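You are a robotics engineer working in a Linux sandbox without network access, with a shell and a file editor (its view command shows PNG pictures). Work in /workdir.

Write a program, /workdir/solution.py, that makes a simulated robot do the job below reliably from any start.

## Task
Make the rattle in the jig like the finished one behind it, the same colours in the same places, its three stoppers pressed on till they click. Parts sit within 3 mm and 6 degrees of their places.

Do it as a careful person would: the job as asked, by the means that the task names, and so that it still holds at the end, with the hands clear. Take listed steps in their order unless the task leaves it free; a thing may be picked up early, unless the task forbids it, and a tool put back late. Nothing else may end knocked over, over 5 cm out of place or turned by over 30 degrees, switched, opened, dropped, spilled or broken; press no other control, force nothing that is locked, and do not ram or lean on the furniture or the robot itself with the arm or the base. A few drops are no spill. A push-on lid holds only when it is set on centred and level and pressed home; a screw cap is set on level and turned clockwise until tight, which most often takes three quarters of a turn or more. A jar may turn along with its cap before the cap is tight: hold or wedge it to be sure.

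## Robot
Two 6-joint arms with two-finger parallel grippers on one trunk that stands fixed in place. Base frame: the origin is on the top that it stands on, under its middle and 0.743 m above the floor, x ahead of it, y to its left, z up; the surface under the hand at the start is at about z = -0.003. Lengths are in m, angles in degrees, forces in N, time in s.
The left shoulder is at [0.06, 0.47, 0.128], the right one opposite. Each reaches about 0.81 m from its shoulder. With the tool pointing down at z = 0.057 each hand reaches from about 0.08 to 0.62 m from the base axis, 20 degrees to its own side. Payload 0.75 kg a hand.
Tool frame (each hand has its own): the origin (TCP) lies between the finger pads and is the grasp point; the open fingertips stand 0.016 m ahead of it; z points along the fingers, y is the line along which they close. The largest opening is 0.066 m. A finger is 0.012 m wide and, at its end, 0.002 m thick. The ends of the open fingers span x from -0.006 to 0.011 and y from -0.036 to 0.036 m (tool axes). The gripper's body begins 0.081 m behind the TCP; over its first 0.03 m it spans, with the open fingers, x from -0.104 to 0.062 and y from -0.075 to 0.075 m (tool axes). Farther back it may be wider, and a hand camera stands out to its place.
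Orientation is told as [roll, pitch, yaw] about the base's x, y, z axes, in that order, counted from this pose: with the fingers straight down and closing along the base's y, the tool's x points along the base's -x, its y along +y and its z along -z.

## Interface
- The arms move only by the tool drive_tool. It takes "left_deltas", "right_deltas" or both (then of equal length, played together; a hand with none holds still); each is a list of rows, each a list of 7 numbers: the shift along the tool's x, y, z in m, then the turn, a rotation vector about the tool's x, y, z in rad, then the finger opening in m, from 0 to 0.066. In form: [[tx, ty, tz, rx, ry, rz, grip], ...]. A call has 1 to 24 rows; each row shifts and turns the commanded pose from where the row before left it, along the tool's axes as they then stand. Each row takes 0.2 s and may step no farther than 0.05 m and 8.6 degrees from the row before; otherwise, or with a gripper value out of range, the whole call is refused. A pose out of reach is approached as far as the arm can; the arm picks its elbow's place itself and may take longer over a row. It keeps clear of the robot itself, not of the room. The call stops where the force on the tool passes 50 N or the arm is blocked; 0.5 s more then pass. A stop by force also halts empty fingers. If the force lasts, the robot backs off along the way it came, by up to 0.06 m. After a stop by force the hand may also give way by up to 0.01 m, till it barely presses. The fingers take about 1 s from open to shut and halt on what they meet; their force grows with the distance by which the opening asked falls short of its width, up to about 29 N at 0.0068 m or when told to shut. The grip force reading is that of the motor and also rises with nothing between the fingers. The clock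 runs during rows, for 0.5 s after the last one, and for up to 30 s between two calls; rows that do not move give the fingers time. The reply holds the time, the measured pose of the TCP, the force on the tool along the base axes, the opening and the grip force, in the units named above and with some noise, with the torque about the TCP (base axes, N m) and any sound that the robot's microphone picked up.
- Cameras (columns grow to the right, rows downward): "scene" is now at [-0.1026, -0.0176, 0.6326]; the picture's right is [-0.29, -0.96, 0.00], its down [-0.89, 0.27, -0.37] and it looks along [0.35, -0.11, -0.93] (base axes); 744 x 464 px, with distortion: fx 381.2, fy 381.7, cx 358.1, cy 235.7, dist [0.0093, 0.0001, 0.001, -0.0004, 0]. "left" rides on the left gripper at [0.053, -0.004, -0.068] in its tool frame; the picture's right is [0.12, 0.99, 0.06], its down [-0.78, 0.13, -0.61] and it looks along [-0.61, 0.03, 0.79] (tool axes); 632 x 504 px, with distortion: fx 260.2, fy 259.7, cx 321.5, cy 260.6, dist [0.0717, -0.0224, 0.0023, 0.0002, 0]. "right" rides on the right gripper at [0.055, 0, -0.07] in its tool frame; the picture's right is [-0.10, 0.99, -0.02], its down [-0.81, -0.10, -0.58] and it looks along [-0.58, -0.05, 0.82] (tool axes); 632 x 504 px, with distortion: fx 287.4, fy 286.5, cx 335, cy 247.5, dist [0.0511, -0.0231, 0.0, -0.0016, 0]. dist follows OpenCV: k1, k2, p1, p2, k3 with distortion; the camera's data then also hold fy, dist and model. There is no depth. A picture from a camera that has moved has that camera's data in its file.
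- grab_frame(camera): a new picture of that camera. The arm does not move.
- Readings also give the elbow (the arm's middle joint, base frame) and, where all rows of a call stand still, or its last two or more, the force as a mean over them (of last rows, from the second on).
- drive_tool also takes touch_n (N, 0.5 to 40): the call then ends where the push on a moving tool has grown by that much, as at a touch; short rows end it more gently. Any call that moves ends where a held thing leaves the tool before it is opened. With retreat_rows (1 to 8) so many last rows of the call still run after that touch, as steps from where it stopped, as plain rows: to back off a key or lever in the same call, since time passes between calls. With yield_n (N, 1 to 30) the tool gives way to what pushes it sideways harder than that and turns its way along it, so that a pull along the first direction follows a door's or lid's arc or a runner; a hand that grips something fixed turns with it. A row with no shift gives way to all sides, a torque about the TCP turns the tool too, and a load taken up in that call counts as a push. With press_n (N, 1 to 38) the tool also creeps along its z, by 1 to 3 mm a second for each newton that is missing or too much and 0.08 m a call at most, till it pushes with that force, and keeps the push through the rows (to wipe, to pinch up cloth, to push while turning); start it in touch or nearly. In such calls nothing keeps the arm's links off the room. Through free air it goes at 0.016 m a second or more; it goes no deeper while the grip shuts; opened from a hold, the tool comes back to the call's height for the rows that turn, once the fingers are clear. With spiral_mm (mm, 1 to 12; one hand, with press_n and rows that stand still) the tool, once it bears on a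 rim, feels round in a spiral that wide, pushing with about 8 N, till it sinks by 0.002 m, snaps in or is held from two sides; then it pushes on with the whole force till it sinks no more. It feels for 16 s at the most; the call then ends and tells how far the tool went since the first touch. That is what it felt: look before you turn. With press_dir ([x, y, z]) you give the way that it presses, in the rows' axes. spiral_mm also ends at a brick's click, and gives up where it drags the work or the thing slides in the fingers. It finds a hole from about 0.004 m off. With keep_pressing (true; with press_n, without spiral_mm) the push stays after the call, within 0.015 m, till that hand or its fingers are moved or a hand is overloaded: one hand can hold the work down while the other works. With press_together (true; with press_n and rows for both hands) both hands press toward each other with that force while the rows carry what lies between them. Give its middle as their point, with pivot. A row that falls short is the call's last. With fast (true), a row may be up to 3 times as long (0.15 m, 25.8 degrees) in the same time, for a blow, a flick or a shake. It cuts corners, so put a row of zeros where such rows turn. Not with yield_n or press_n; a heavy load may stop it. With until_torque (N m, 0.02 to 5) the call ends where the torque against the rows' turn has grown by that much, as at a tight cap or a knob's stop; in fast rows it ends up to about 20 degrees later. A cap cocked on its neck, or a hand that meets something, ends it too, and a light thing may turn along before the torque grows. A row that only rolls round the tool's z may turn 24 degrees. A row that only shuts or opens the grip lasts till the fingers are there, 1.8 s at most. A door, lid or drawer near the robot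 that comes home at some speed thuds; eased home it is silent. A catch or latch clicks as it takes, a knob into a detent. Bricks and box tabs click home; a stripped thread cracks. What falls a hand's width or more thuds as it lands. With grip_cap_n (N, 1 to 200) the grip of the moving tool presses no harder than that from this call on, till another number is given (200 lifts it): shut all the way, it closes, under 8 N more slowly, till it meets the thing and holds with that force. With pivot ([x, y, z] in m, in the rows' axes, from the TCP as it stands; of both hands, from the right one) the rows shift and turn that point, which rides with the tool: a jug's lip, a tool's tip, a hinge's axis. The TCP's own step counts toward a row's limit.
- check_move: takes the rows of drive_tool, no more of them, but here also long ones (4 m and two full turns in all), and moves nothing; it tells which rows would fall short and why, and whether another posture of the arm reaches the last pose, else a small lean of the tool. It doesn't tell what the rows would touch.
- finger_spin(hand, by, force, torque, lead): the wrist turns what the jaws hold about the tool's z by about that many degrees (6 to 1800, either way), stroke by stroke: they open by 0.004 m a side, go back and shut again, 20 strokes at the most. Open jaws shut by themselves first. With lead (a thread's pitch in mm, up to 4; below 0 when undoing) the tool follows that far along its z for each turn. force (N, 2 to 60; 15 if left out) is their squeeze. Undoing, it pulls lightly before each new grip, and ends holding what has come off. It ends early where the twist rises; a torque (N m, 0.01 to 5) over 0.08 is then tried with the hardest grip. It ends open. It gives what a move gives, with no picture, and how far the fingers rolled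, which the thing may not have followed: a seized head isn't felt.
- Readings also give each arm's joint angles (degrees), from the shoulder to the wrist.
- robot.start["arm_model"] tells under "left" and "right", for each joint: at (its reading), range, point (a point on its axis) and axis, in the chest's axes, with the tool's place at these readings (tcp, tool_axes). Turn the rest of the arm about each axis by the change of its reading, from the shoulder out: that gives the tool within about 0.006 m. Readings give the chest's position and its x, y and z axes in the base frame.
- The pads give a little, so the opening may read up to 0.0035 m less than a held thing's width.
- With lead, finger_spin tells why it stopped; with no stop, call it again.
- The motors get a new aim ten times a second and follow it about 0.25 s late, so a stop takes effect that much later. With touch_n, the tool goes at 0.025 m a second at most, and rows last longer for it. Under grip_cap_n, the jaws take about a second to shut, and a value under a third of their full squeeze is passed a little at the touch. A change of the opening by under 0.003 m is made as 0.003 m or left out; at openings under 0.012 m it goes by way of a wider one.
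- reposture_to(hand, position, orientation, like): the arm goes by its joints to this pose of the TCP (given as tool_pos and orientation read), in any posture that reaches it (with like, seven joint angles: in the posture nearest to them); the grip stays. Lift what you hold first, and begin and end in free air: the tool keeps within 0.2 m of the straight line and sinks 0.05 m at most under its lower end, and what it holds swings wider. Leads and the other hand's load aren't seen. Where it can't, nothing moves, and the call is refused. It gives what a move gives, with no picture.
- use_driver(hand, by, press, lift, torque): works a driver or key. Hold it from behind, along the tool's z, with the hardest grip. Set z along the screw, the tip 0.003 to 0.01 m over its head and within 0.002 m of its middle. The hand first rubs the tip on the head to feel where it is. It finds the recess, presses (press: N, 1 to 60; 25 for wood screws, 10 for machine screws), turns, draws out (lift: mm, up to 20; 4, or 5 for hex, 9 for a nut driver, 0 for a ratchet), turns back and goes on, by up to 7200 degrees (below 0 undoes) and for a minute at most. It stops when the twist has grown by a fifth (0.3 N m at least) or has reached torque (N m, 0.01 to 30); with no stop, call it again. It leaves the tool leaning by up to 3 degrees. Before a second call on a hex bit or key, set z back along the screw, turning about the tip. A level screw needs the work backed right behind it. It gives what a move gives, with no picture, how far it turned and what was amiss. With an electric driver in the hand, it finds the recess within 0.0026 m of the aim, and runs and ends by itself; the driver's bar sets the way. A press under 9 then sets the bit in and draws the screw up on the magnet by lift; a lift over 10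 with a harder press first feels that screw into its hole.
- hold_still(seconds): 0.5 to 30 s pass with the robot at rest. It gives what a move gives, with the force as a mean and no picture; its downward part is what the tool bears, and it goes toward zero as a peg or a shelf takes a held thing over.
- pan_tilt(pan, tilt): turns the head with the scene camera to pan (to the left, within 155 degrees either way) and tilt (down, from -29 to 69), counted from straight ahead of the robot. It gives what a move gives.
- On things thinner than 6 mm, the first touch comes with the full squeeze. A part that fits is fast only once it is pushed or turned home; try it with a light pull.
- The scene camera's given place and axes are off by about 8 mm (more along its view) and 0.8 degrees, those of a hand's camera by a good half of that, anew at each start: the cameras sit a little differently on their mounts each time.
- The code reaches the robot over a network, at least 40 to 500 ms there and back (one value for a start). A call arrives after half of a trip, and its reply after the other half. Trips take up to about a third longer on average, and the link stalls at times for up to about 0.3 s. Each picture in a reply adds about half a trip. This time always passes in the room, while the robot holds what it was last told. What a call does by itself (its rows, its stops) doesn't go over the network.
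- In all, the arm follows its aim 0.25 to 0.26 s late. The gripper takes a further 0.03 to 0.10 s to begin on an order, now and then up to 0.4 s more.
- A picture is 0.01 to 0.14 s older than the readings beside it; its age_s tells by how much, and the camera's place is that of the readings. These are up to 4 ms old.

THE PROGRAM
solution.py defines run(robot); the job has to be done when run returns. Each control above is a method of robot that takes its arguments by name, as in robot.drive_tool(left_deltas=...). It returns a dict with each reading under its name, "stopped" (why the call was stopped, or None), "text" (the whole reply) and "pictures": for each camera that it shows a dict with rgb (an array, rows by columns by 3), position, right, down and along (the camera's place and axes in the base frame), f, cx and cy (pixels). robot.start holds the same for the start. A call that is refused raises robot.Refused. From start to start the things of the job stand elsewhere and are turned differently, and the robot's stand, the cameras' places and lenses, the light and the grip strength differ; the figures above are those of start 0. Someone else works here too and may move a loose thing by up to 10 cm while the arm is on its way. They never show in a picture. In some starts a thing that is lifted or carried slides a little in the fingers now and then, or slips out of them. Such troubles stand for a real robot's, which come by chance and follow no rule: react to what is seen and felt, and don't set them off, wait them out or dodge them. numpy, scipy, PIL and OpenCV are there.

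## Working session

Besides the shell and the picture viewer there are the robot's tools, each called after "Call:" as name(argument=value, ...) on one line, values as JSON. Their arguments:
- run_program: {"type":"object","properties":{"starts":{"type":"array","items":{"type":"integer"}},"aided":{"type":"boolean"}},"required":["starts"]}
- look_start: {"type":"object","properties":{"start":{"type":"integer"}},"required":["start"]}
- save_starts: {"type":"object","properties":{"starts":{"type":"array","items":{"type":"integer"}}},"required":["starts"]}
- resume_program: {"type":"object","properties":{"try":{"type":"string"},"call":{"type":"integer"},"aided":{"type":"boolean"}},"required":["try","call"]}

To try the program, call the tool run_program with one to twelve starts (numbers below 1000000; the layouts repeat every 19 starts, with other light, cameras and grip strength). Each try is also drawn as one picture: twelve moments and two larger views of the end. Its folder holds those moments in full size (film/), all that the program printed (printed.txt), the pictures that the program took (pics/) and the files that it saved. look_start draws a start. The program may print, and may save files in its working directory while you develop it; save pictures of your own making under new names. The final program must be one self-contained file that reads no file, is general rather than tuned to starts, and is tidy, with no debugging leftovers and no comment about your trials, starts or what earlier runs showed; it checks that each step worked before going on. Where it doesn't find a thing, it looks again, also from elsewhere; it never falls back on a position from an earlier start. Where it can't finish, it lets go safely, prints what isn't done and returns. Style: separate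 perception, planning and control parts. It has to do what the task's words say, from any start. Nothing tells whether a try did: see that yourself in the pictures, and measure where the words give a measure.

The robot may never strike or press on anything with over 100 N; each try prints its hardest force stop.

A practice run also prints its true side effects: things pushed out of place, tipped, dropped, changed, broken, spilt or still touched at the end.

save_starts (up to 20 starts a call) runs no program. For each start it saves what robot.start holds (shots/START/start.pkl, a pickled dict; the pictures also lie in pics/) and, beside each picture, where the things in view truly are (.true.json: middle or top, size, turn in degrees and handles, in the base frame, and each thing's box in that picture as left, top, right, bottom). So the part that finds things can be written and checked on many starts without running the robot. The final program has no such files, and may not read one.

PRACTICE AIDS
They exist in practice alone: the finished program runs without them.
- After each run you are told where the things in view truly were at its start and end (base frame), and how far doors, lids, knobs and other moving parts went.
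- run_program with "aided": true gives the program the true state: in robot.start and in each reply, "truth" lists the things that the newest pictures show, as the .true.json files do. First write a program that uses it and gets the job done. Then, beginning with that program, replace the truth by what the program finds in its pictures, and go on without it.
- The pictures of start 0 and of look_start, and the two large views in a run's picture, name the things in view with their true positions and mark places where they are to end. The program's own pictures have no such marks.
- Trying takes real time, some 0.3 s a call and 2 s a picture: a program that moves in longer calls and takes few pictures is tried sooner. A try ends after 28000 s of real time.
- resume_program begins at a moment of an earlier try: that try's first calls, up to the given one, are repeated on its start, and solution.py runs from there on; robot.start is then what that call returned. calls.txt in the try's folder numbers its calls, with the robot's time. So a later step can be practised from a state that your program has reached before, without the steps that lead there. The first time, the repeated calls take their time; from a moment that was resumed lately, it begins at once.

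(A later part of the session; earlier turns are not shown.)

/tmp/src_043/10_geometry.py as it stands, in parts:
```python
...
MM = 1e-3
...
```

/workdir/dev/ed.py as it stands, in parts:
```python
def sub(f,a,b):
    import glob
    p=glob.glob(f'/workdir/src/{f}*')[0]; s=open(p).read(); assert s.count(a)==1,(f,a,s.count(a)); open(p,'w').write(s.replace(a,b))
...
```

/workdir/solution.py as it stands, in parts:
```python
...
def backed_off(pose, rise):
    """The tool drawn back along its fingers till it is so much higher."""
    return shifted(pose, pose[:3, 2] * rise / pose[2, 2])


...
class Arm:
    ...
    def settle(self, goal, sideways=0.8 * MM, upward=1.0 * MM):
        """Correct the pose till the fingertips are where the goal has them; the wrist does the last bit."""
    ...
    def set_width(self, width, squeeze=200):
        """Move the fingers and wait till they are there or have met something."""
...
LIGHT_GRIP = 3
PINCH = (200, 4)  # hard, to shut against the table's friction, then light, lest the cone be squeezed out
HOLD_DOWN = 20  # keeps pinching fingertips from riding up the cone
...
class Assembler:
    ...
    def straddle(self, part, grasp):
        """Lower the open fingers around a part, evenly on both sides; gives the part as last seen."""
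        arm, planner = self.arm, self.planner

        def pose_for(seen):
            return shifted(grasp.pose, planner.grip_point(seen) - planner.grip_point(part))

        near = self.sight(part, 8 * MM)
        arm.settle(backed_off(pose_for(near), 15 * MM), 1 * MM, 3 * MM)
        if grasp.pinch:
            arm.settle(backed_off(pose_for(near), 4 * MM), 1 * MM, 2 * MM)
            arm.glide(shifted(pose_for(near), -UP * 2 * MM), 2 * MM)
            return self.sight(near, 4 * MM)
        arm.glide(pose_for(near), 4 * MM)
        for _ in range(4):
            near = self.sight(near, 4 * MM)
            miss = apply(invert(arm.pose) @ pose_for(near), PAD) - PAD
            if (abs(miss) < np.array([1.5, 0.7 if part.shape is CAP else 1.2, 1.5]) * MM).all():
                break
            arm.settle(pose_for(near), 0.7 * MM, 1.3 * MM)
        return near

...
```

```bash
cd /workdir; cat src/40_planning.py; grep -n "TRIAL\|Mishap\|mishap" runs/045_start83/log.txt | head; tail -5 runs/045_start83/printed.txt
```

```text
# ======================================================================================
# Planning
# ======================================================================================

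TIP = (TIP_FRONT + TIP_BACK) / 2
PAD = TIP - 4.5 * MM * UP  # where the middle of a held part lies in the tool's frame
FINGER_POINTS = np.array([[x, y, 16 - up] for up in (0, 3, 6, 9, 13, 18, 24, 32, 42)
                          for x in np.linspace(-3 - 0.16 * up, 8 + 0.27 * up, 4) for y in (0, 2 + 0.27 * up)]) * MM
PALM_POINTS = np.vstack([[[x, y, -81] for x in np.linspace(-104, 62, 7) for y in np.linspace(-75, 75, 7)],
                         corners(np.array([[35, -30, -130], [80, 30, -66]])),
                         circle(60, -150, 8), circle(60, -220, 8)]) * MM
DRAG = 0.025  # half the stroke that turns a bottle top over
HEAD_POSES = ((0.0, 60.0), (-30.0, 66.0), (30.0, 66.0), (0.0, 50.0))  # pan and tilt in degrees
SWERVES = np.radians(sorted(np.arange(-180, 180, 7.5), key=abs))
PITCHES = np.radians([0, -8, 8, -15, 15, -22, 22, -28, 28, -34, 34, -40, 40, 45])


def hand_pose(point, yaw, pitch=0.0, own=PAD):
    """The tool facing along yaw, its fingers swung forward by pitch, with its own point at a point."""
    rotation = turn(z=yaw) @ turn(y=-pitch) @ FINGERS_DOWN
    return frame(rotation, point - rotation @ own)


def backed_off(pose, rise):
    """The tool drawn back along its fingers till it is so much higher."""
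    return shifted(pose, pose[:3, 2] * rise / pose[2, 2])


def facing(pose):
    return heading(pose[:, 1]) - 90 * DEG


def level_distances(points, obstacles):
    """The distance of each point from each obstacle as seen from above; negative inside."""
    x, y, yaw, half_x, half_y, rounding, _ = obstacles.T
    offset = (points[:, :1] - x + 1j * (points[:, 1:2] - y)) * np.exp(-1j * yaw)
    along, across = abs(offset.real) - half_x, abs(offset.imag) - half_y
    return np.hypot(np.maximum(along, 0), np.maximum(across, 0)) + np.minimum(np.maximum(along, across), 0) - rounding


@dataclass
class Grasp:
    pose: np.ndarray
    opening: float
    cost: float
    pinch: bool  # the fingertips cannot get under the rim of a bottle top
    rough: bool  # it only serves to get the part out of a tight place


class Planner:
    """Chooses poses and paths that the arms can reach and that keep clear of the things."""

    def __init__(self, bench):
        self.bench, self.calibration = bench, bench.calibration

    def shoulder(self, side):
        return self.calibration.kinematics[side].shoulder

    def bearing(self, side, point):
        return heading(point - self.shoulder(side))

    def outward(self, side, point, angle):
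        """The rotation that swings the fingers away from the shoulder."""
        return turn(*angle * np.cross(turn(z=self.bearing(side, point))[:, 0], UP))

    def reaches(self, side, pose, rise=0.0):
        kinematics, offsets = self.calibration.kinematics[side], self.calibration.offsets(side)
        wrist = apply(pose, -kinematics.links[2] * UP)
        return (length((wrist - kinematics.shoulder)[:2]) > 0.13
                and abs(wrap(facing(pose) - self.bearing(side, wrist))) < 155 * DEG
                and all(kinematics.slack(kinematics.inverse(shifted(pose, UP * up)) - offsets) > 0
                        for up in {0.0, rise}))

    def gaps(self, pose, opening, obstacles):
        """The room around each point of the hand, less a margin that grows away from the fingertips."""
        finger = np.vstack([FINGER_POINTS, KNUCKLE]) + [0, opening / 2, 0]
        own = np.vstack([finger, finger * [1, -1, 1], PALM_POINTS])
        points = apply(pose, own)
        room = np.maximum(level_distances(points, obstacles), points[:, 2:] - obstacles[:, 6]).min(1)
        return np.minimum(room, points[:, 2] - self.calibration.table) - 0.08 * (TIP_Z - own[:, 2])

    def free(self, side, pose):
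        return self.reaches(side, pose, 0.02) and self.gaps(pose, MAX_OPENING, self.bench.obstacles()).min() > 15 * MM

    def swing(self, side, start, goal, tuck):
        """A path around the shoulder, drawn in by tuck half way."""
        shoulder = self.shoulder(side) * [1, 1, 0]
        ends, leans = [], []
        for pose in (start, goal):
            radius, bearing = length((pose[:3, 3] - shoulder)[:2]), self.bearing(side, pose[:3, 3])
            ends.append([radius, pose[2, 3], bearing, bearing + wrap(facing(pose) - bearing)])
            leans.append(frame(turn(z=-facing(pose)) @ pose[:3, :3]))
        steps = abs(np.subtract(*ends)) / [0.035, 0.035, 4 * DEG, 7.5 * DEG]
        path = []
        for share in np.linspace(0, 1, int(steps.max() + tuck / 0.03) + 3):
            radius, height, bearing, yaw = np.average(ends, 0, [1 - share, share])
            point = shoulder + turn(z=bearing) @ [radius - tuck * np.sin(np.pi * share), 0, height]
            path.append(frame(turn(z=yaw) @ blend(*leans, share)[:3, :3], point))
        return path

    def hop(self, side, start, goal, opening):
        """The lowest clear path that rises, swings across, pauses and comes down on the goal, or None."""
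        obstacles = self.bench.obstacles()

        def clear(pose):
            return self.reaches(side, pose) and all(
                self.gaps(shifted(pose, -20 * MM * UP), width, obstacles).min() > 0
                and self.gaps(pose, width, obstacles)[:len(FINGER_POINTS)].min() > 20 * MM for width in (0.0, opening))

        for height, tuck in itertools.product(self.calibration.table + np.arange(0.06, 0.27, 0.015), (0, 0.06, 0.14)):
            first, last = (shifted(pose, UP * max(height - pose[2, 3], 0)) for pose in (start, goal))
            path = self.swing(side, first, last, tuck)
            if all(clear(pose) for pose in path[:0:-1]):
                return path + [last, last, goal]
        return None

    def drawn_in(self, side, bearing, radius=0.2):
        return hand_pose(self.shoulder(side) + turn(z=bearing) @ [radius, 0, 0.1], bearing)

    def route(self, side, start, goal, opening):
        """A clear path, if need be by way of poses near the shoulder, or None."""
        hubs = [self.drawn_in(side, self.bearing(side, pose[:3, 3])) for pose in (start, goal)]
        for stops in ([], hubs[:1], hubs[1:], hubs):
            legs = [self.hop(side, *ends, opening) for ends in zip([start, *stops], [*stops, goal])]
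            if all(legs):
                return sum(legs, [])
        return None

    def parkings(self, side):
        inward = -np.sign(self.shoulder(side)[1])
        poses = (self.drawn_in(side, inward * bearing) for bearing in np.radians([0, 15, -15, 30, -30, 45, 60, 75, 90]))
        return (pose for pose in poses if self.free(side, pose))

    def viewpoints(self, side, point, yaw, height, behind, aside):
        """Poses with the camera so high over a point, and so far behind and beside it, facing about along yaw."""
        camera = self.calibration.brackets[side][:3, 3]
        choices = itertools.product(np.arange(-180, 180, 15) * DEG, np.arange(-16, 50, 8) * DEG, (0, 0.03, 0.07))
        for swerve, lean, rise in sorted(choices, key=lambda c: abs(c[0]) + 3 * abs(c[1]) + 20 * c[2]):
            leaning = self.outward(side, point, lean) @ turn(z=yaw + swerve)
            sight, rotation = leaning @ [behind, aside, -height - rise], leaning @ FINGERS_DOWN
            pose = frame(rotation, point + sight * (height + rise) / min(sight[2], -0.01) - rotation @ camera)
            if self.free(side, pose):
                yield pose

    def threading_side(self):
        middle = apply(self.calibration.jig(), [PIN_X[1], 0, 0])
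        return min(SIDES, key=lambda side: length(middle - self.shoulder(side)))

    def on_rest(self, point):
        return (abs(apply(invert(self.bench.rest), point) - 3 * MM * UP) < [0.02, 0.012, 0.008]).all()

    def side_for(self, point, now=None):
        """The arm that takes a part at a point: the threading one if it reaches it."""
        side = self.threading_side()
        reach = {name: length((point - self.shoulder(name))[:2]) - 0.02 * (name == now) for name in SIDES}
        near = reach[side] < (0.58 if now in (None, side) else 0.55)
        return side if near or self.on_rest(point) else min(reach, key=reach.get)

    def grip_point(self, part):
        """A part's middle; on the handle the fingers must close about the handle's middle."""
        if not self.on_rest(part.centre):
            return part.centre
        return apply(self.bench.rest, apply(invert(self.bench.rest), part.centre) * [1, 0, 1])

    def grasps(self, side, part, yaw_now, rough):
        """The ways to take a part, the best first: across its axis and top toward the palm, unless rough."""
        point, obstacles, grasps = self.grip_point(part), self.bench.obstacles(part), []
        distances, foot = level_distances(part.centre[None], obstacles)[0], part.points[:, 2].min()
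        under = (distances < 0) & (obstacles[:, 6] < foot + 8 * MM)
        bearing, sunk = self.bearing(side, point), max(foot, self.calibration.table, *obstacles[under, 6]) - foot
        depths = [(part.half - 3.5 * MM, False)]
        if part.shape is CAP and part.axis[2] > 0:
            depths = [(6.5 * MM, False), (part.half, True)]
        if rough:  # what seems to overlap the part must in truth be a little farther off
            obstacles[:, 5] -= np.clip(part.radius - distances, 0, 8 * MM) * (obstacles[:, 6] > part.centre[2])
            depths = depths if part.shape is CAP else [(3 * MM, False), (-1 * MM, False)]
        ahead = heading(part.axis) if abs(part.axis[2]) < 0.98 else heading(self.bench.rest[:, 0])
        for yaw, pitch, (depth, pinch) in itertools.product(ahead + SWERVES, PITCHES, depths):
            pose = hand_pose(point, yaw, pitch, TIP - depth * UP)
            _, across, along = part.axis @ pose[:3, :3]
            if (abs(across) > 0.1 and not rough) or not self.reaches(side, pose, 0.06):
                continue
            tilt = np.arccos(np.clip(abs(along) if part.shape is BEAD else -along, -1, 1))
            askew = np.sin(2 * np.arcsin(min(abs(across), 1)))
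            awkward = 6 * askew - depth / MM if rough else 8 * tilt + tilt ** 4
            tested = shifted(pose, UP * (0 if depth > 6 * MM else 3 * MM + sunk))
            shut = self.gaps(tested, 2 * part.radius, obstacles)
            for slack in (14 * MM, 8 * MM):
                gaps = np.minimum(shut, self.gaps(tested, 2 * part.radius + slack, obstacles))
                cost = (np.exp(-gaps / (2.5 * MM)).sum() / 3 - 60 * slack + awkward + 100 * pinch
                        + 0.1 * abs(wrap(yaw - bearing)) + 0.3 * abs(wrap(yaw - yaw_now)))
                opening = 2 * (part.radius + length(point - part.centre)) + slack
                grasps += [Grasp(pose, opening, cost, pinch, rough)] * int(gaps.min() > 0)
        return sorted(grasps, key=lambda grasp: grasp.cost)

    def carries(self, side, held, point, yaw, lean, room=0.0):
        """Tool poses that hold a part with its foot at a point, facing about along yaw.

        The part is as upright as the hand's reach and the things around allow, and leans by no more
        than is given; one that is held by its ends stays as it is. The hand keeps so much room on all sides.
        """
        righting = turn_vector(turn_between(FINGERS_DOWN @ held.axis, UP)) * (abs(held.axis[1]) < 0.5)
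        obstacles = self.bench.obstacles() + [0, 0, 0, 0, 0, room, 0]
        for angle, swerve in sorted(itertools.product(np.linspace(0, lean, int(lean / (3.5 * DEG)) + 2), SWERVES),
                                    key=lambda choice: 15 * choice[0] + 3 * choice[0] ** 4 + abs(choice[1])):
            eased = turn(*unit(righting) * max(length(righting) - angle, 0))
            for rotation in (turn(z=yaw + swerve) @ eased,
                             self.outward(side, point, min(angle, 30 * DEG)) @ turn(z=yaw + swerve) @ turn(*righting)):
                pose = frame(rotation @ FINGERS_DOWN, point) @ frame(origin=-held.centre)
                pose = shifted(pose, UP * max(point[2] - apply(pose, held.points)[:, 2].min(),
                                              self.calibration.table - apply(pose, BLADE)[:, 2].min()))
                if self.reaches(side, pose, 0.025) and all(
                        self.gaps(shifted(pose, UP * 2 * MM), 2 * held.radius + slack, obstacles).min() > 0
                        for slack in (0, 12 * MM)):
                    yield pose
                    break

    def sweep(self, shape):
        """Places to look at all over the table, those near where such parts are kept first."""
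        points = plane_grid(0.52, 0.26, 0.13, 14 * MM).reshape(-1, 3)
        return apply(self.bench.ground, points[np.argsort(length(points - [-0.3 if shape is CAP else 0.3, 0, 0]))])

    def free_spots(self, side):
        """A few bare places on the table within easy reach of this arm and of the threading one, the best first."""
        points = (plane_grid(0.3, 0.6, 0.02) + [0.25, 0, self.calibration.table]).reshape(-1, 3)
        obstacles = self.bench.obstacles()
        room = level_distances(points, obstacles)
        reach = np.max([length((points - self.shoulder(name))[:, :2]) for name in (side, self.threading_side())], 0)
        away = length(points - self.bench.ground[:3, 3])
        merit = np.minimum(room - np.clip(obstacles[:, 6], 0, 0.08), 0.07).min(1) - 0.1 * abs(reach - 0.38) - 0.1 * away
        usable = (room.min(1) > 0.03) & (reach > 0.22) & (reach < 0.55) & (away < 0.35)
        return points[usable][np.argsort(-merit[usable])][:18:3]

    def on_table(self, side, held):
        """Tool poses that stand a part on a free spot."""
        for lean, spot in itertools.product((30 * DEG, 130 * DEG), self.free_spots(side)):
            yield from self.carries(side, held, spot, self.bearing(side, spot), lean)

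    def on_edge(self, side, held):
        """Tool poses in which the edge of an upturned bottle top would reach well under a free spot."""
        for spot in self.free_spots(side):
            yaw = self.bearing(side, spot) + 90 * DEG
            yield from self.carries(side, held, spot - 11 * MM * UP, yaw, 125 * DEG, DRAG)
197:!! pick Mishap('stopped in row 4 (right hand): the held thing left the tool; the commanded pose is now the measured one')
215:TRIAL a 0 left 80
270:!! go Mishap('stopped in row 5 (right hand): the held thing left the tool; the commanded pose is now the measured one')
287:TRIAL b 1 left 109
calls 126 cpu 22 filled [0, 0, 0]
```

```bash
cd /workdir; cp -r src /tmp/src_045; cd dev; python3 - <<'E'
from ed import *
sub('60', '''            arm.settle(backed_off(pose_for(near), 4 * MM), 1 * MM, 2 * MM)
''', '''            arm.settle(backed_off(pose_for(near), 4 * MM), 1 * MM, 2 * MM)
            arm.set_width(2 * part.radius + 6 * MM)
''')
sub('60', 'PINCH = (200, 4)  # hard, to shut', 'PINCH = (24, 3)  # hard, to shut')
E
cd ..; python3 dev/build.py; python3 dev/unused.py; cat dev/faults.py; python3 dev/build.py final; wc solution.py; awk 'length>120' solution.py | wc -l; cat src/10_geometry.py src/20_things.py
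```

```text
1923 lines
{'run', '__init__', '_'}
# development only: let go of some parts in mid carry
_go = Assembler.go; _FAULT = {}
def _faulty_go(self, poses, width=None):
    if not _FAULT:
        rng = np.random.default_rng(int(self.robot.start["pictures"]["scene"]["rgb"].sum()) % 99991)
        _FAULT.update({CAP: rng.integers(12), BEAD: rng.integers(3), STOPPER: rng.integers(3), 'rng': rng})
    if self.held is not None:
        _FAULT[self.held.shape] -= 1
        if _FAULT[self.held.shape] == -1:
            arm = self.arm; path = self.planner.route(arm.side, arm.pose, next(iter(poses)), arm.opening)
            arm.follow(path[:1 + _FAULT['rng'].integers(len(path))])
            arm.set_width(arm.opening + 6 * MM); arm.set_width(arm.opening - 13 * MM); _ERR.append('F' + self.held.colour)
            raise Mishap('fault')
    return _go(self, poses, width)
Assembler.go = _faulty_go
1923 lines
 1923 11501 95909 solution.py
0
"""Assemble the rattle in the jig like the finished one behind it.

The head camera finds the jig and the loose parts. Each hand camera is calibrated against its
own fingers and against the jig, and reads the colours off the finished rattle. The parts are
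then threaded layer by layer under the hand camera, and the stoppers are pressed till they click.
A bottle top that one arm cannot both fetch and thread changes hands on the rattle's handle.

Lengths are in metres and angles in radians. Poses are 4 x 4 matrices.
"""
import contextlib
import functools
import itertools
from dataclasses import dataclass, field, replace

import cv2
import numpy as np
from scipy.linalg import block_diag
from scipy.ndimage import shift as shift_image, uniform_filter1d
from scipy.spatial.transform import Rotation

# ======================================================================================
# Geometry
# ======================================================================================

MM = 1e-3
DEG = np.pi / 180
UP = np.array([0.0, 0.0, 1.0])
SIDES = ("left", "right")
FINGERS_DOWN = np.diag([-1.0, 1.0, -1.0])
invert = np.linalg.inv


def length(vectors):
    return np.linalg.norm(vectors, axis=-1)


def unit(vectors):
    return vectors / (length(vectors)[..., None] + 1e-12)


def wrap(angle):
    return (angle + np.pi) % (2 * np.pi) - np.pi


def heading(vector):
    return np.arctan2(vector[1], vector[0])


def turn(x=0.0, y=0.0, z=0.0):
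    """The rotation matrix of a rotation vector."""
    return cv2.Rodrigues(np.array([x, y, z], float))[0]


def turn_vector(rotation):
    return Rotation.from_matrix(rotation).as_rotvec()


def turn_between(a, b):
    """The shortest rotation that takes direction a to direction b."""
    axis = np.cross(a, b)
    return turn(*unit(axis) * np.arctan2(length(axis), a @ b))


def frame(rotation=np.eye(3), origin=(0.0, 0.0, 0.0)):
    pose = np.eye(4)
    pose[:3, :3], pose[:3, 3] = rotation, origin
    return pose


def twist(values):
    """A pose from three angles and three lengths."""
    return frame(turn(*values[:3]), values[3:6])


def shifted(pose, shift):
    return frame(pose[:3, :3], pose[:3, 3] + shift)


def blend(first, second, share):
    rotation = turn(*share * turn_vector(second[:3, :3] @ first[:3, :3].T)) @ first[:3, :3]
    return frame(rotation, first[:3, 3] + share * (second[:3, 3] - first[:3, 3]))


def apply(pose, points):
    return np.asarray(points) @ pose[:3, :3].T + pose[:3, 3]


def circle(radius, height=0.0, count=36):
    angles = np.arange(count) * 2 * np.pi / count
    return np.stack([radius * np.cos(angles), radius * np.sin(angles), np.full(count, height)], 1)


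def corners(box):
    """The eight corners of a box given by its lowest and highest corner."""
    return np.array(list(itertools.product(*np.transpose(box))))


def plane_grid(half_x, half_y, step, height=0.0):
    """Points of a level grid around the origin: x runs along the columns, y along the rows."""
    x, y = (np.arange(-round(half / step), round(half / step) + 1) * step for half in (half_x, half_y))
    return np.stack(np.broadcast_arrays(x[None], y[:, None], height), -1)


class Kinematics:
    """One arm as waist, shoulder, elbow and a three-joint wrist; all angles zero is straight up."""

    def __init__(self, model, chest):
        points = np.array(model["point"]) + chest
        self.shoulder = points[1]
        self.links = length(np.diff([points[1], points[3], points[5], np.add(model["tcp"], chest)], axis=0))
        self.limits = np.radians(model["range"])[[0, 1, 3, 4, 5, 6]]
        tool = frame(np.transpose(model["tool_axes"]), np.add(model["tcp"], chest))
        self.limits[1:3] += (self.inverse(tool)[1:3] - np.radians(model["at"])[[1, 3]])[:, None]

    def forward(self, joints):
        """The tool's pose."""
        upper = turn(z=joints[0]) @ turn(y=joints[1])
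        fore = upper @ turn(y=joints[2])
        hand = fore @ turn(z=joints[3]) @ turn(y=joints[4]) @ turn(z=joints[5])
        return frame(hand, self.shoulder + self.links @ [upper[:, 2], fore[:, 2], hand[:, 2]])

    def inverse(self, pose):
        """Joint angles with the elbow up; beyond reach the arm comes out straight."""
        upper, fore, hand = self.links
        wrist = pose[:3, 3] - hand * pose[:3, 2] - self.shoulder
        elbow = np.arccos(np.clip((wrist @ wrist - upper ** 2 - fore ** 2) / (2 * upper * fore), -1, 1))
        shoulder = (np.arctan2(length(wrist[:2]), wrist[2])
                    - np.arctan2(fore * np.sin(elbow), upper + fore * np.cos(elbow)))
        rest = (turn(z=heading(wrist)) @ turn(y=shoulder + elbow)).T @ pose[:3, :3]
        return np.array([heading(wrist), shoulder, elbow, heading(rest[:, 2]),
                         np.arccos(np.clip(rest[2, 2], -1, 1)), np.arctan2(rest[2, 1], -rest[2, 0])])

    def confined(self, joints):
        """The nearest joint angles that the arm can take."""
        low, high = (self.limits + [1.5 * DEG, -1.5 * DEG]).T
        return np.clip(joints, np.r_[low[:2], 6 * DEG, low[3:]], high)

    def slack(self, joints):
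        """The least angle by which the joints stay off their limits and off awkward postures."""
        low = np.maximum(self.limits[:, 0] + 2 * DEG, np.radians([-170, -90, 15, -110, 8, -180]))
        high = np.minimum(self.limits[:, 1] - 2 * DEG, np.radians([170, 180, 160, 110, 180, 180]))
        return min((joints - low).min(), (high - joints).min())
# ======================================================================================
# The shapes of things
# ======================================================================================

# The jig's frame: x from the handle to the far pin, y toward the finished rattle, z from the
# table. The jig, the boards and the parts share one scale factor, which is measured.
PIN_X = np.array([-21.0, 44.0, 109.0]) * MM
PIN_RADIUS = 2.0 * MM
PIN_TOP = 63.2 * MM
PADDLE_TOP = 22.0 * MM
PLATE = np.array([[-158, -44.6, 0], [158, 44.6, 10.1]]) * MM
RAILS = np.array([[[-35.4, -35.7, 10.1], [123.5, -22.7, 18.9]], [[-35.4, 22.7, 10.1], [123.5, 35.7, 18.9]],
                  [[135, -21.8, 10.1], [147.4, 21.8, 18.9]], [[-148.2, -21.8, 10.1], [-135, 21.8, 18.9]]]) * MM
STICK = np.array([[[-44.5, -22.7, 10.1], [135, 22.7, 22]], [[-135, -13, 10.1], [-44.5, 13, 22]]]) * MM
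PINS = np.array([[[x - PIN_RADIUS, -PIN_RADIUS, PADDLE_TOP], [x + PIN_RADIUS, PIN_RADIUS, PIN_TOP]]
                 for x in PIN_X])
REST = np.array([-66 * MM, 0, PADDLE_TOP])  # a bottle top that lies here overhangs the handle on both sides
SCREWS = np.array([[x, y, 11.0] for x in (-145.6, 145.6) for y in (-35.0, 35.0)]) * MM
SCREW_RADIUS = 3.7 * MM
BOARD = np.array([[-90, -60, 0], [90, 60, 12]]) * MM
BOARD_PEGS = np.array([[x, y, 12] for x in (-60, 0, 60) for y in (-30, 30)]) * MM
PEG, PEDESTAL = np.array([[2, 6], [10, 13]]) * MM  # the radius and the height of those for beads and for bottle tops


class Shape:
    """A convex body around its origin; ring is the radius of a white ring on its top."""

    def __init__(self, name, points, ring=None):
        self.name, self.points, self.ring = name, points, ring
        self.radius, self.half = points[:, 0].max(), points[:, 2].max()


def lathed(*rings):
    return np.vstack([circle(radius * MM, height * MM) for radius, height in rings])


CAP = Shape("bottle top", lathed((15.4, -3.25), (13.3, 3.25)), ring=9.85 * MM)
BEAD = Shape("bead", lathed((7.1, -8), (8.6, -4), (8.6, 4), (7.1, 8)))
STOPPER = Shape("stopper", lathed((7.9, -8), (8, 4.6), (5, 8)))
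SHAPES = {"red": CAP, "yellow": CAP, "green": CAP, "white": BEAD, "black": BEAD, "blue": BEAD,
          "orange": STOPPER, "wood": Shape("board", corners(BOARD))}
STOPPER_RIMS = np.array([[5, 8], [8, 4.6]]) * MM  # the radius and the height of its top's two edges
COLOURS = list(SHAPES)[:7]
PIN = lathed((2.0, 22.0), (2.0, 60.7), (0.8, 63.2))
LAYERS = (CAP, BEAD, CAP, STOPPER)
SEATS = np.array([25.25, 36.5, 42.1, 62.8]) * MM  # the heights of the layers' middles

# The finished rattle leans back on its stand; the stand's frame lies on the table under it.
STAND = np.array([[[-172, -46, 0], [172, 66, 92]], [[-162, -28, 0], [162, 72, 156]]]) * MM
BEYOND_STAND = np.array([[-2000, 200, 0], [2000, 2000, 2000]]) * MM  # the hands keep out of it
ON_STAND = frame(turn(x=-20 * DEG), [0, 0, 109 * MM]) @ frame(origin=[0, 0, -40.5 * MM])


def shape_of(look):
    """The shape that goes with a colour, or with a way in which it may look, such as "shaded white"."""
    return SHAPES[look.split()[-1]]


@dataclass(eq=False)
class Thing:
    """A part or a board. Its pose holds the scale, and its z runs from foot to top."""

    colour: str
    pose: np.ndarray
    score: float = 0.0
    spread: np.ndarray = field(default_factory=lambda: np.zeros((3, 3)))  # the covariance of its place

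    @property
    def shape(self):
        return shape_of(self.colour)

    @property
    def centre(self):
        return self.pose[:3, 3]

    @property
    def axis(self):
        return unit(self.pose[:3, 2])

    @property
    def radius(self):
        return self.shape.radius * length(self.pose[:3, 0])

    @property
    def half(self):
        return self.shape.half * length(self.pose[:3, 0])

    @property
    def points(self):
        return apply(self.pose, self.shape.points)

    def seen_in(self, pose):
        """The same thing in another frame, in which the present one has this pose."""
        return Thing(self.colour, pose @ self.pose, self.score, pose[:3, :3] @ self.spread @ pose[:3, :3].T)


# A finger in the tool's frame, with y counted outward from its gripping face.
MAX_OPENING = 0.066
TIP_Z = 16.0 * MM
TIP_FRONT = np.array([7.8 * MM, 0.0, TIP_Z])
TIP_BACK = np.array([-2.3 * MM, 0.0, TIP_Z])
TIP_OUTER = TIP_FRONT + [0.0, 1.4 * MM, 0.0]
BACK_EDGE = np.array([-0.159, 0.0, -1.0])
OUTER_EDGE = np.array([0.266, 0.260, -1.0])
BLADE = np.array([TIP_FRONT, TIP_BACK, TIP_OUTER, TIP_BACK + 0.085 * BACK_EDGE,
                  TIP_OUTER + 0.075 * OUTER_EDGE])
KNUCKLE = corners(np.array([[-10, 4, -62], [22, 36, -26]]) * MM)

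# The robot's fixed parts, in the base frame: the arms' plates and housings, and the head's post.
ROBOT = np.array([[[-205, 360, 0], [170, 580, 12]], [[-190, 395, 0], [135, 545, 110]],
                  [[-205, -580, 0], [170, -360, 12]], [[-190, -545, 0], [135, -395, 110]],
                  [[-52, -52, 0], [52, 52, 50]], [[-110, -32, 0], [34, 32, 400]]]) * MM
```

Call:
run_program(starts=[84,85,86,87,88,89,90,91])

```text
start 84: the program ran to its end; ended at 723 s after 545 calls; force stops 0; side effects: none; picture: runs/046_start84/film.png
truly, at the start (base frame, m): red bottle top middle [0.445, 0.307, 0.019], turned -128.0 degrees; white bead middle [0.249, -0.122, 0.003], turned 40.0 degrees; yellow bottle top middle [0.505, 0.281, 0.019], turned 86.0 degrees; green bottle top middle [0.479, 0.225, 0.019], turned 46.0 degrees; black bead middle [0.464, -0.118, 0.003], turned -49.0 degrees; red bottle top middle [0.452, 0.171, 0.019], turned -110.0 degrees; yellow bottle top middle [0.395, 0.199, 0.019], turned -118.0 degrees; blue bead middle [0.441, -0.459, 0.003], turned 73.0 degrees; green bottle top middle [0.42, 0.252, 0.019], turned -105.0 degrees; stopper middle [0.4, -0.233, 0.003], turned 48.0 degrees; stopper middle [0.265, -0.283, 0.014], turned -153.0 degrees; stopper middle [0.278, -0.399, 0.014], turned -145.0 degrees; rattle stick middle [0.336, -0.09, 0.031], turned -90.0 degrees; finished rattle middle [0.567, -0.083, 0.104], turned -90.0 degrees; bottle top board middle [0.45, 0.24, 0.007], turned -115.0 degrees; bead board middle [0.256, -0.361, 0.004], turned -77.0 degrees
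truly, at the end (base frame, m): red bottle top middle [0.338, -0.071, 0.019], turned 69.0 degrees; yellow bottle top middle [0.337, -0.07, 0.037], turned -72.0 degrees; green bottle top middle [0.337, -0.197, 0.037], turned -91.0 degrees; red bottle top middle [0.337, -0.134, 0.037], turned 107.0 degrees; yellow bottle top middle [0.337, -0.197, 0.019], turned 97.0 degrees; blue bead middle [0.337, -0.197, 0.03], turned 77.0 degrees; green bottle top middle [0.337, -0.134, 0.019], turned 108.0 degrees; stopper middle [0.337, -0.07, 0.056], turned 42.0 degrees; stopper middle [0.336, -0.196, 0.056], turned 130.0 degrees; stopper middle [0.337, -0.133, 0.056], turned -153.0 degrees; bead board middle [0.256, -0.361, 0.004], turned -77.0 degrees; bottle top board middle [0.448, 0.241, 0.007], turned -115.0 degrees; rattle stick middle [0.337, -0.09, 0.031], turned -90.0 degrees

start 85: the program ran to its end; ended at 780 s after 562 calls; force stops 0; side effects: none; picture: runs/046_start85/film.png
truly, at the start (base frame, m): red bottle top middle [0.234, 0.16, 0.02], turned -141.0 degrees; white bead middle [0.372, -0.332, 0.016], turned -170.0 degrees; yellow bottle top middle [0.337, 0.241, 0.02], turned -129.0 degrees; green bottle top middle [0.282, 0.266, 0.02], turned 59.0 degrees; black bead middle [0.425, -0.199, 0.005], turned -72.0 degrees; red bottle top middle [0.259, 0.212, 0.02], turned 51.0 degrees; yellow bottle top middle [0.314, 0.19, 0.02], turned 58.0 degrees; blue bead middle [0.279, -0.452, 0.005], turned -174.0 degrees; green bottle top middle [0.289, 0.137, 0.02], turned 78.0 degrees; stopper middle [0.347, -0.284, 0.016], turned -82.0 degrees; stopper middle [0.348, -0.326, 0.016], turned -59.0 degrees; stopper middle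 [0.373, -0.486, 0.005], turned -6.0 degrees; rattle stick middle [0.309, -0.059, 0.031], turned -89.0 degrees; finished rattle middle [0.538, -0.043, 0.106], turned -89.0 degrees; bottle top board middle [0.286, 0.201, 0.009], turned -113.0 degrees; bead board middle [0.328, -0.348, 0.005], turned -87.0 degrees
truly, at the end (base frame, m): red bottle top middle [0.31, -0.041, 0.021], turned 109.0 degrees; yellow bottle top middle [0.31, -0.042, 0.037], turned 89.0 degrees; green bottle top middle [0.313, -0.161, 0.037], turned -68.0 degrees; black bead middle [0.311, -0.101, 0.031], turned -165.0 degrees; red bottle top middle [0.311, -0.101, 0.037], turned -72.0 degrees; yellow bottle top middle [0.313, -0.161, 0.021], turned -72.0 degrees; blue bead middle [0.312, -0.161, 0.031], turned 164.0 degrees; green bottle top middle [0.311, -0.101, 0.021], turned -50.0 degrees; stopper middle [0.31, -0.101, 0.055], turned -38.0 degrees; stopper middle [0.309, -0.041, 0.056], turned -124.0 degrees; stopper middle [0.312, -0.161, 0.055], turned 1.0 degrees; bead board middle [0.327, -0.348, 0.005], turned -87.0 degrees; bottle top board middle [0.286, 0.201, 0.009], turned -114.0 degrees

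start 86: the program ran to its end; ended at 876 s after 581 calls; force stops 0; side effects: none; picture: runs/046_start86/film.png
truly, at the start (base frame, m): red bottle top middle [0.212, -0.282, 0.023], turned 112.0 degrees; white bead middle [0.318, 0.336, 0.018], turned -141.0 degrees; yellow bottle top middle [0.187, -0.227, 0.023], turned -75.0 degrees; green bottle top middle [0.292, -0.311, 0.023], turned -52.0 degrees; black bead middle [0.241, 0.243, 0.007], turned -146.0 degrees; red bottle top middle [0.269, -0.256, 0.023], turned 108.0 degrees; yellow bottle top middle [0.246, -0.201, 0.023], turned 122.0 degrees; blue bead middle [0.285, 0.159, 0.007], turned -105.0 degrees; green bottle top middle [0.235, -0.336, 0.023], turned 104.0 degrees; stopper middle [0.315, 0.298, 0.018], turned -57.0 degrees; stopper middle [0.345, 0.316, 0.018], turned 77.0 degrees; stopper middle [0.359, 0.449, 0.007], turned -51.0 degrees; finished rattle middle [0.112, 0.024, 0.108], turned 91.0 degrees; rattle stick middle [0.342, 0.027, 0.034], turned 91.0 degrees; bottle top board middle [0.241, -0.269, 0.011], turned 114.0 degrees; bead board middle [0.366, 0.345, 0.008], turned 82.0 degrees
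truly, at the end (base frame, m): red bottle top middle [0.341, 0.008, 0.023], turned 64.0 degrees; white bead middle [0.341, 0.009, 0.034], turned 137.0 degrees; yellow bottle top middle [0.339, 0.134, 0.023], turned -128.0 degrees; green bottle top middle [0.341, 0.072, 0.023], turned -90.0 degrees; red bottle top middle [0.341, 0.072, 0.04], turned -114.0 degrees; yellow bottle top middle [0.341, 0.01, 0.04], turned -110.0 degrees; green bottle top middle [0.339, 0.133, 0.04], turned -107.0 degrees; stopper middle [0.341, 0.071, 0.059], turned 154.0 degrees; stopper middle [0.342, 0.009, 0.059], turned -83.0 degrees; stopper middle [0.34, 0.133, 0.059], turned 52.0 degrees; bead board middle [0.366, 0.345, 0.008], turned 82.0 degrees; bottle top board middle [0.238, -0.272, 0.011], turned 114.0 degrees

start 87: the program crashed; ended at 40 s after 36 calls; force stops 0; side effects: none; picture: runs/046_start87/film.png
truly, at the start (base frame, m): red bottle top middle [0.295, 0.179, 0.024], turned 97.0 degrees; white bead middle [0.298, -0.288, 0.02], turned 87.0 degrees; yellow bottle top middle [0.287, 0.304, 0.024], turned 110.0 degrees; green bottle top middle [0.352, 0.31, 0.024], turned -84.0 degrees; black bead middle [0.365, -0.046, 0.007], turned 116.0 degrees; red bottle top middle [0.364, 0.185, 0.024], turned -77.0 degrees; yellow bottle top middle [0.29, 0.241, 0.024], turned -79.0 degrees; blue bead middle [0.325, -0.065, 0.007], turned -39.0 degrees; green bottle top middle [0.356, 0.248, 0.024], turned -108.0 degrees; stopper middle [0.33, -0.307, 0.02], turned 40.0 degrees; stopper middle [0.38, -0.305, 0.02], turned -153.0 degrees; stopper middle [0.315, -0.487, 0.007], turned 109.0 degrees; bottle top board middle [0.324, 0.244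, 0.012], turned -85.0 degrees; rattle stick middle [0.249, -0.072, 0.037], turned -85.0 degrees; finished rattle middle [0.479, -0.053, 0.108], turned -85.0 degrees; bead board middle [0.346, -0.346, 0.008], turned -46.0 degrees
truly, at the end (base frame, m): red bottle top middle [0.295, 0.179, 0.024], turned 97.0 degrees; white bead middle [0.298, -0.288, 0.02], turned 87.0 degrees; yellow bottle top middle [0.287, 0.304, 0.024], turned 110.0 degrees; green bottle top middle [0.352, 0.31, 0.024], turned -84.0 degrees; black bead middle [0.365, -0.046, 0.007], turned 116.0 degrees; red bottle top middle [0.364, 0.185, 0.024], turned -77.0 degrees; yellow bottle top middle [0.29, 0.241, 0.024], turned -79.0 degrees; blue bead middle [0.325, -0.065, 0.007], turned -39.0 degrees; green bottle top middle [0.356, 0.248, 0.024], turned -108.0 degrees; stopper middle [0.33, -0.307, 0.02], turned 40.0 degrees; stopper middle [0.38, -0.305, 0.02], turned -153.0 degrees; stopper middle [0.315, -0.487, 0.007], turned 109.0 degrees; bottle top board middle [0.324, 0.244, 0.012], turned -85.0 degrees; bead board middle [0.346, -0.346, 0.008], turned -46.0 degrees; rattle stick middle [0.249, -0.072, 0.037], turned -85.0 degrees; finished rattle middle [0.479, -0.053, 0.108], turned -85.0 degrees
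Not done: the jig and the finished rattle were not found. The three pins hold [0, 0, 0] of their 4 parts each.
Traceback (most recent call last):
  File "solution.py", line 1921, in run
    stage()
    ~~~~~^^
  File "solution.py", line 1890, in insist
    if step(*arguments):
       ~~~~^^^^^^^^^^^^
  File "solution.py", line 1913, in withdraw
    self.park(*SIDES)
    ~~~~~~~~~^^^^^^^^
  File "solution.py", line 1539, in park
    self.go(self.planner.parkings(side))
    ~~~~~~~^^^^^^^^^^^^^^^^^^^^^^^^^^^^^
  File "solution.py", line 1527, in go
    for pose in itertools.compress(poses, (rank < 4 or rank % 7 == 0 for rank in range(60))):
                ~~~~~~~~~~~~~~~~~~^^^^^^^^^^^^^^^^^^^^^^^^^^^^^^^^^^^^^^^^^^^^^^^^^^^^^^^^^^
  File "solution.py", line 1204, in <genexpr>
    return (pose for pose in poses if self.free(side, pose))
                                      ~~~~~~~~~^^^^^^^^^^^^
  File "solution.py", line 1155, in free
    return self.reaches(side, pose, 0.02) and self.gaps(pose, MAX_OPENING, self.bench.obstacles()).min() > 15 * MM
                                                                           ~~~~~~~~~~~~~~~~~~~~^^
  File "solution.py", line 1061, in obstacles
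    rows += [block(self.stand, box) for box in (*STAND, BEYOND_STAND)]
                   ^^^^^^^^^^
  File "solution.py", line 950, in stand
    return self.ground @ self.stand_from_jig
           ~~~~~~~~~~~~^~~~~~~~~~~~~~~~~~~~~
ValueError: matmul: Input operand 1 does not have enough dimensions (has 0, gufunc core with signature (n?,k),(k,m?)->(n?,m?) requires 1)

start 88: the program ran to its end; ended at 895 s after 607 calls; force stops 0; side effects: none; picture: runs/046_start88/film.png
truly, at the start (base frame, m): red bottle top middle [0.198, 0.201, 0.015], turned -104.0 degrees; white bead middle [0.454, -0.242, -0.001], turned -123.0 degrees; yellow bottle top middle [0.203, 0.147, 0.015], turned -81.0 degrees; green bottle top middle [0.131, 0.254, 0.015], turned -74.0 degrees; black bead middle [0.437, -0.367, -0.001], turned -168.0 degrees; red bottle top middle [0.137, 0.197, 0.015], turned -88.0 degrees; yellow bottle top middle [0.143, 0.14, 0.015], turned -92.0 degrees; blue bead middle [0.29, -0.275, -0.001], turned 142.0 degrees; green bottle top middle [0.192, 0.261, 0.015], turned -61.0 degrees; stopper middle [0.368, -0.261, -0.001], turned 153.0 degrees; stopper middle [0.336, -0.346, 0.01], turned 116.0 degrees; stopper middle [0.345, -0.425, 0.01], turned 131.0 degrees; rattle stick middle [0.301, -0.081, 0.026], turned -83.0 degrees; finished rattle middle [0.53, -0.054, 0.1], turned -83.0 degrees; bottle top board middle [0.168, 0.2, 0.004], turned -85.0 degrees; bead board middle [0.311, -0.386, 0.0], turned -66.0 degrees
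truly, at the end (base frame, m): red bottle top middle [0.307, -0.123, 0.032], turned 149.0 degrees; white bead middle [0.299, -0.064, 0.026], turned 4.0 degrees; yellow bottle top middle [0.299, -0.062, 0.032], turned 175.0 degrees; green bottle top middle [0.312, -0.184, 0.032], turned -176.0 degrees; black bead middle [0.307, -0.123, 0.026], turned -176.0 degrees; red bottle top middle [0.3, -0.063, 0.015], turned 115.0 degrees; yellow bottle top middle [0.313, -0.182, 0.015], turned 171.0 degrees; blue bead middle [0.313, -0.183, 0.026], turned 117.0 degrees; green bottle top middle [0.307, -0.123, 0.015], turned -171.0 degrees; stopper middle [0.313, -0.183, 0.05], turned 132.0 degrees; stopper middle [0.299, -0.063, 0.05], turned 102.0 degrees; stopper middle [0.306, -0.123, 0.05], turned 139.0 degrees; bead board middle [0.311, -0.386, 0.0], turned -66.0 degrees; bottle top board middle [0.164, 0.202, 0.004], turned -85.0 degrees; rattle stick middle [0.301, -0.082, 0.026], turned -84.0 degrees

start 89: the program ran to its end; ended at 1134 s after 634 calls; force stops 0; side effects: none; picture: runs/046_start89/film.png
truly, at the start (base frame, m): red bottle top middle [0.371, 0.331, 0.022], turned -63.0 degrees; white bead middle [0.285, -0.323, 0.005], turned 42.0 degrees; yellow bottle top middle [0.358, 0.394, 0.022], turned 99.0 degrees; green bottle top middle [0.292, 0.38, 0.022], turned 103.0 degrees; black bead middle [0.178, -0.301, 0.005], turned 133.0 degrees; red bottle top middle [0.307, 0.318, 0.022], turned -64.0 degrees; yellow bottle top middle [0.385, 0.271, 0.022], turned -69.0 degrees; blue bead middle [0.235, -0.129, 0.015], turned 1.0 degrees; green bottle top middle [0.32, 0.253, 0.022], turned 98.0 degrees; stopper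 middle [0.348, -0.232, 0.017], turned -13.0 degrees; stopper middle [0.362, -0.288, 0.017], turned -85.0 degrees; stopper middle [0.379, -0.33, 0.017], turned 122.0 degrees; rattle stick middle [0.261, 0.022, 0.034], turned -86.0 degrees; finished rattle middle [0.491, 0.039, 0.105], turned -86.0 degrees; bottle top board middle [0.339, 0.324, 0.01], turned -77.0 degrees; bead board middle [0.36, -0.296, 0.006], turned -75.0 degrees
truly, at the end (base frame, m): red bottle top middle [0.26, 0.043, 0.022], turned 151.0 degrees; yellow bottle top middle [0.26, 0.042, 0.041], turned -67.0 degrees; green bottle top middle [0.271, -0.09, 0.041], turned -58.0 degrees; red bottle top middle [0.265, -0.024, 0.041], turned 76.0 degrees; yellow bottle top middle [0.271, -0.09, 0.022], turned 110.0 degrees; green bottle top middle [0.266, -0.024, 0.022], turned -36.0 degrees; stopper middle [0.26, 0.043, 0.061], turned -50.0 degrees; stopper middle [0.265, -0.024, 0.061], turned -107.0 degrees; stopper middle [0.27, -0.09, 0.061], turned 124.0 degrees; bottle top board middle [0.339, 0.326, 0.01], turned -77.0 degrees; bead board middle [0.36, -0.296, 0.006], turned -75.0 degrees

start 90: the program ran to its end; ended at 856 s after 542 calls; force stops 0; side effects: none; picture: runs/046_start90/film.png
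truly, at the start (base frame, m): red bottle top middle [0.343, 0.183, 0.023], turned 79.0 degrees; white bead middle [0.297, -0.365, 0.018], turned -53.0 degrees; yellow bottle top middle [0.345, 0.31, 0.023], turned 98.0 degrees; green bottle top middle [0.276, 0.185, 0.023], turned 76.0 degrees; black bead middle [0.354, -0.471, 0.006], turned 63.0 degrees; red bottle top middle [0.278, 0.249, 0.023], turned -86.0 degrees; yellow bottle top middle [0.278, 0.313, 0.023], turned -101.0 degrees; blue bead middle [0.402, -0.347, 0.006], turned 8.0 degrees; green bottle top middle [0.342, 0.248, 0.023], turned -68.0 degrees; stopper middle [0.259, -0.255, 0.006], turned -21.0 degrees; stopper middle [0.265, -0.336, 0.018], turned 34.0 degrees; stopper middle [0.293, -0.434, 0.018], turned -53.0 degrees; rattle stick middle [0.286, -0.074, 0.036], turned -86.0 degrees; finished rattle middle [0.516, -0.059, 0.107], turned -86.0 degrees; bottle top board middle [0.31, 0.248, 0.011], turned -91.0 degrees; bead board middle [0.247, -0.366, 0.007], turned -76.0 degrees
truly, at the end (base frame, m): red bottle top middle [0.287, -0.053, 0.024], turned -35.0 degrees; yellow bottle top middle [0.295, -0.185, 0.024], turned -53.0 degrees; green bottle top middle [0.291, -0.119, 0.024], turned -40.0 degrees; red bottle top middle [0.291, -0.12, 0.042], turned 147.0 degrees; yellow bottle top middle [0.286, -0.052, 0.042], turned 111.0 degrees; blue bead middle [0.295, -0.185, 0.035], turned -10.0 degrees; green bottle top middle [0.295, -0.186, 0.042], turned 147.0 degrees; stopper middle [0.294, -0.185, 0.062], turned -101.0 degrees; stopper middle [0.286, -0.053, 0.062], turned 2.0 degrees; stopper middle [0.29, -0.119, 0.062], turned -119.0 degrees; bead board middle [0.247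, -0.366, 0.007], turned -76.0 degrees; bottle top board middle [0.307, 0.25, 0.011], turned -91.0 degrees; rattle stick middle [0.287, -0.073, 0.036], turned -86.0 degrees

start 91: the program ran to its end; ended at 827 s after 579 calls; force stops 0; side effects: none; picture: runs/046_start91/film.png
truly, at the start (base frame, m): red bottle top middle [0.337, 0.214, 0.022], turned 55.0 degrees; white bead middle [0.166, -0.147, 0.007], turned -32.0 degrees; yellow bottle top middle [0.365, 0.268, 0.022], turned 94.0 degrees; green bottle top middle [0.284, 0.243, 0.022], turned -104.0 degrees; black bead middle [0.256, -0.455, 0.007], turned -69.0 degrees; red bottle top middle [0.313, 0.162, 0.022], turned 72.0 degrees; yellow bottle top middle [0.26, 0.191, 0.022], turned -103.0 degrees; blue bead middle [0.338, -0.174, 0.007], turned -30.0 degrees; green bottle top middle [0.31, 0.294, 0.022], turned 63.0 degrees; stopper middle [0.19, -0.256, 0.018], turned 55.0 degrees; stopper middle [0.214, -0.31, 0.018], turned 146.0 degrees; stopper middle [0.295, -0.469, 0.007], turned 73.0 degrees; finished rattle middle [0.511, -0.048, 0.108], turned -93.0 degrees; rattle stick middle [0.281, -0.035, 0.033], turned -93.0 degrees; bottle top board middle [0.312, 0.229, 0.011], turned -117.0 degrees; bead board middle [0.21, -0.318, 0.008], turned -60.0 degrees
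truly, at the end (base frame, m): red bottle top middle [0.282, -0.016, 0.023], turned -82.0 degrees; yellow bottle top middle [0.283, -0.015, 0.039], turned 32.0 degrees; green bottle top middle [0.28, -0.076, 0.023], turned 122.0 degrees; red bottle top middle [0.28, -0.076, 0.039], turned -76.0 degrees; yellow bottle top middle [0.276, -0.136, 0.023], turned 140.0 degrees; blue bead middle [0.276, -0.136, 0.033], turned -49.0 degrees; green bottle top middle [0.276, -0.136, 0.039], turned -76.0 degrees; stopper middle [0.279, -0.076, 0.058], turned 26.0 degrees; stopper middle [0.275, -0.137, 0.058], turned 98.0 degrees; stopper middle [0.282, -0.016, 0.058], turned 58.0 degrees; bead board middle [0.21, -0.318, 0.008], turned -60.0 degrees; bottle top board middle [0.307, 0.233, 0.011], turned -116.0 degrees
```

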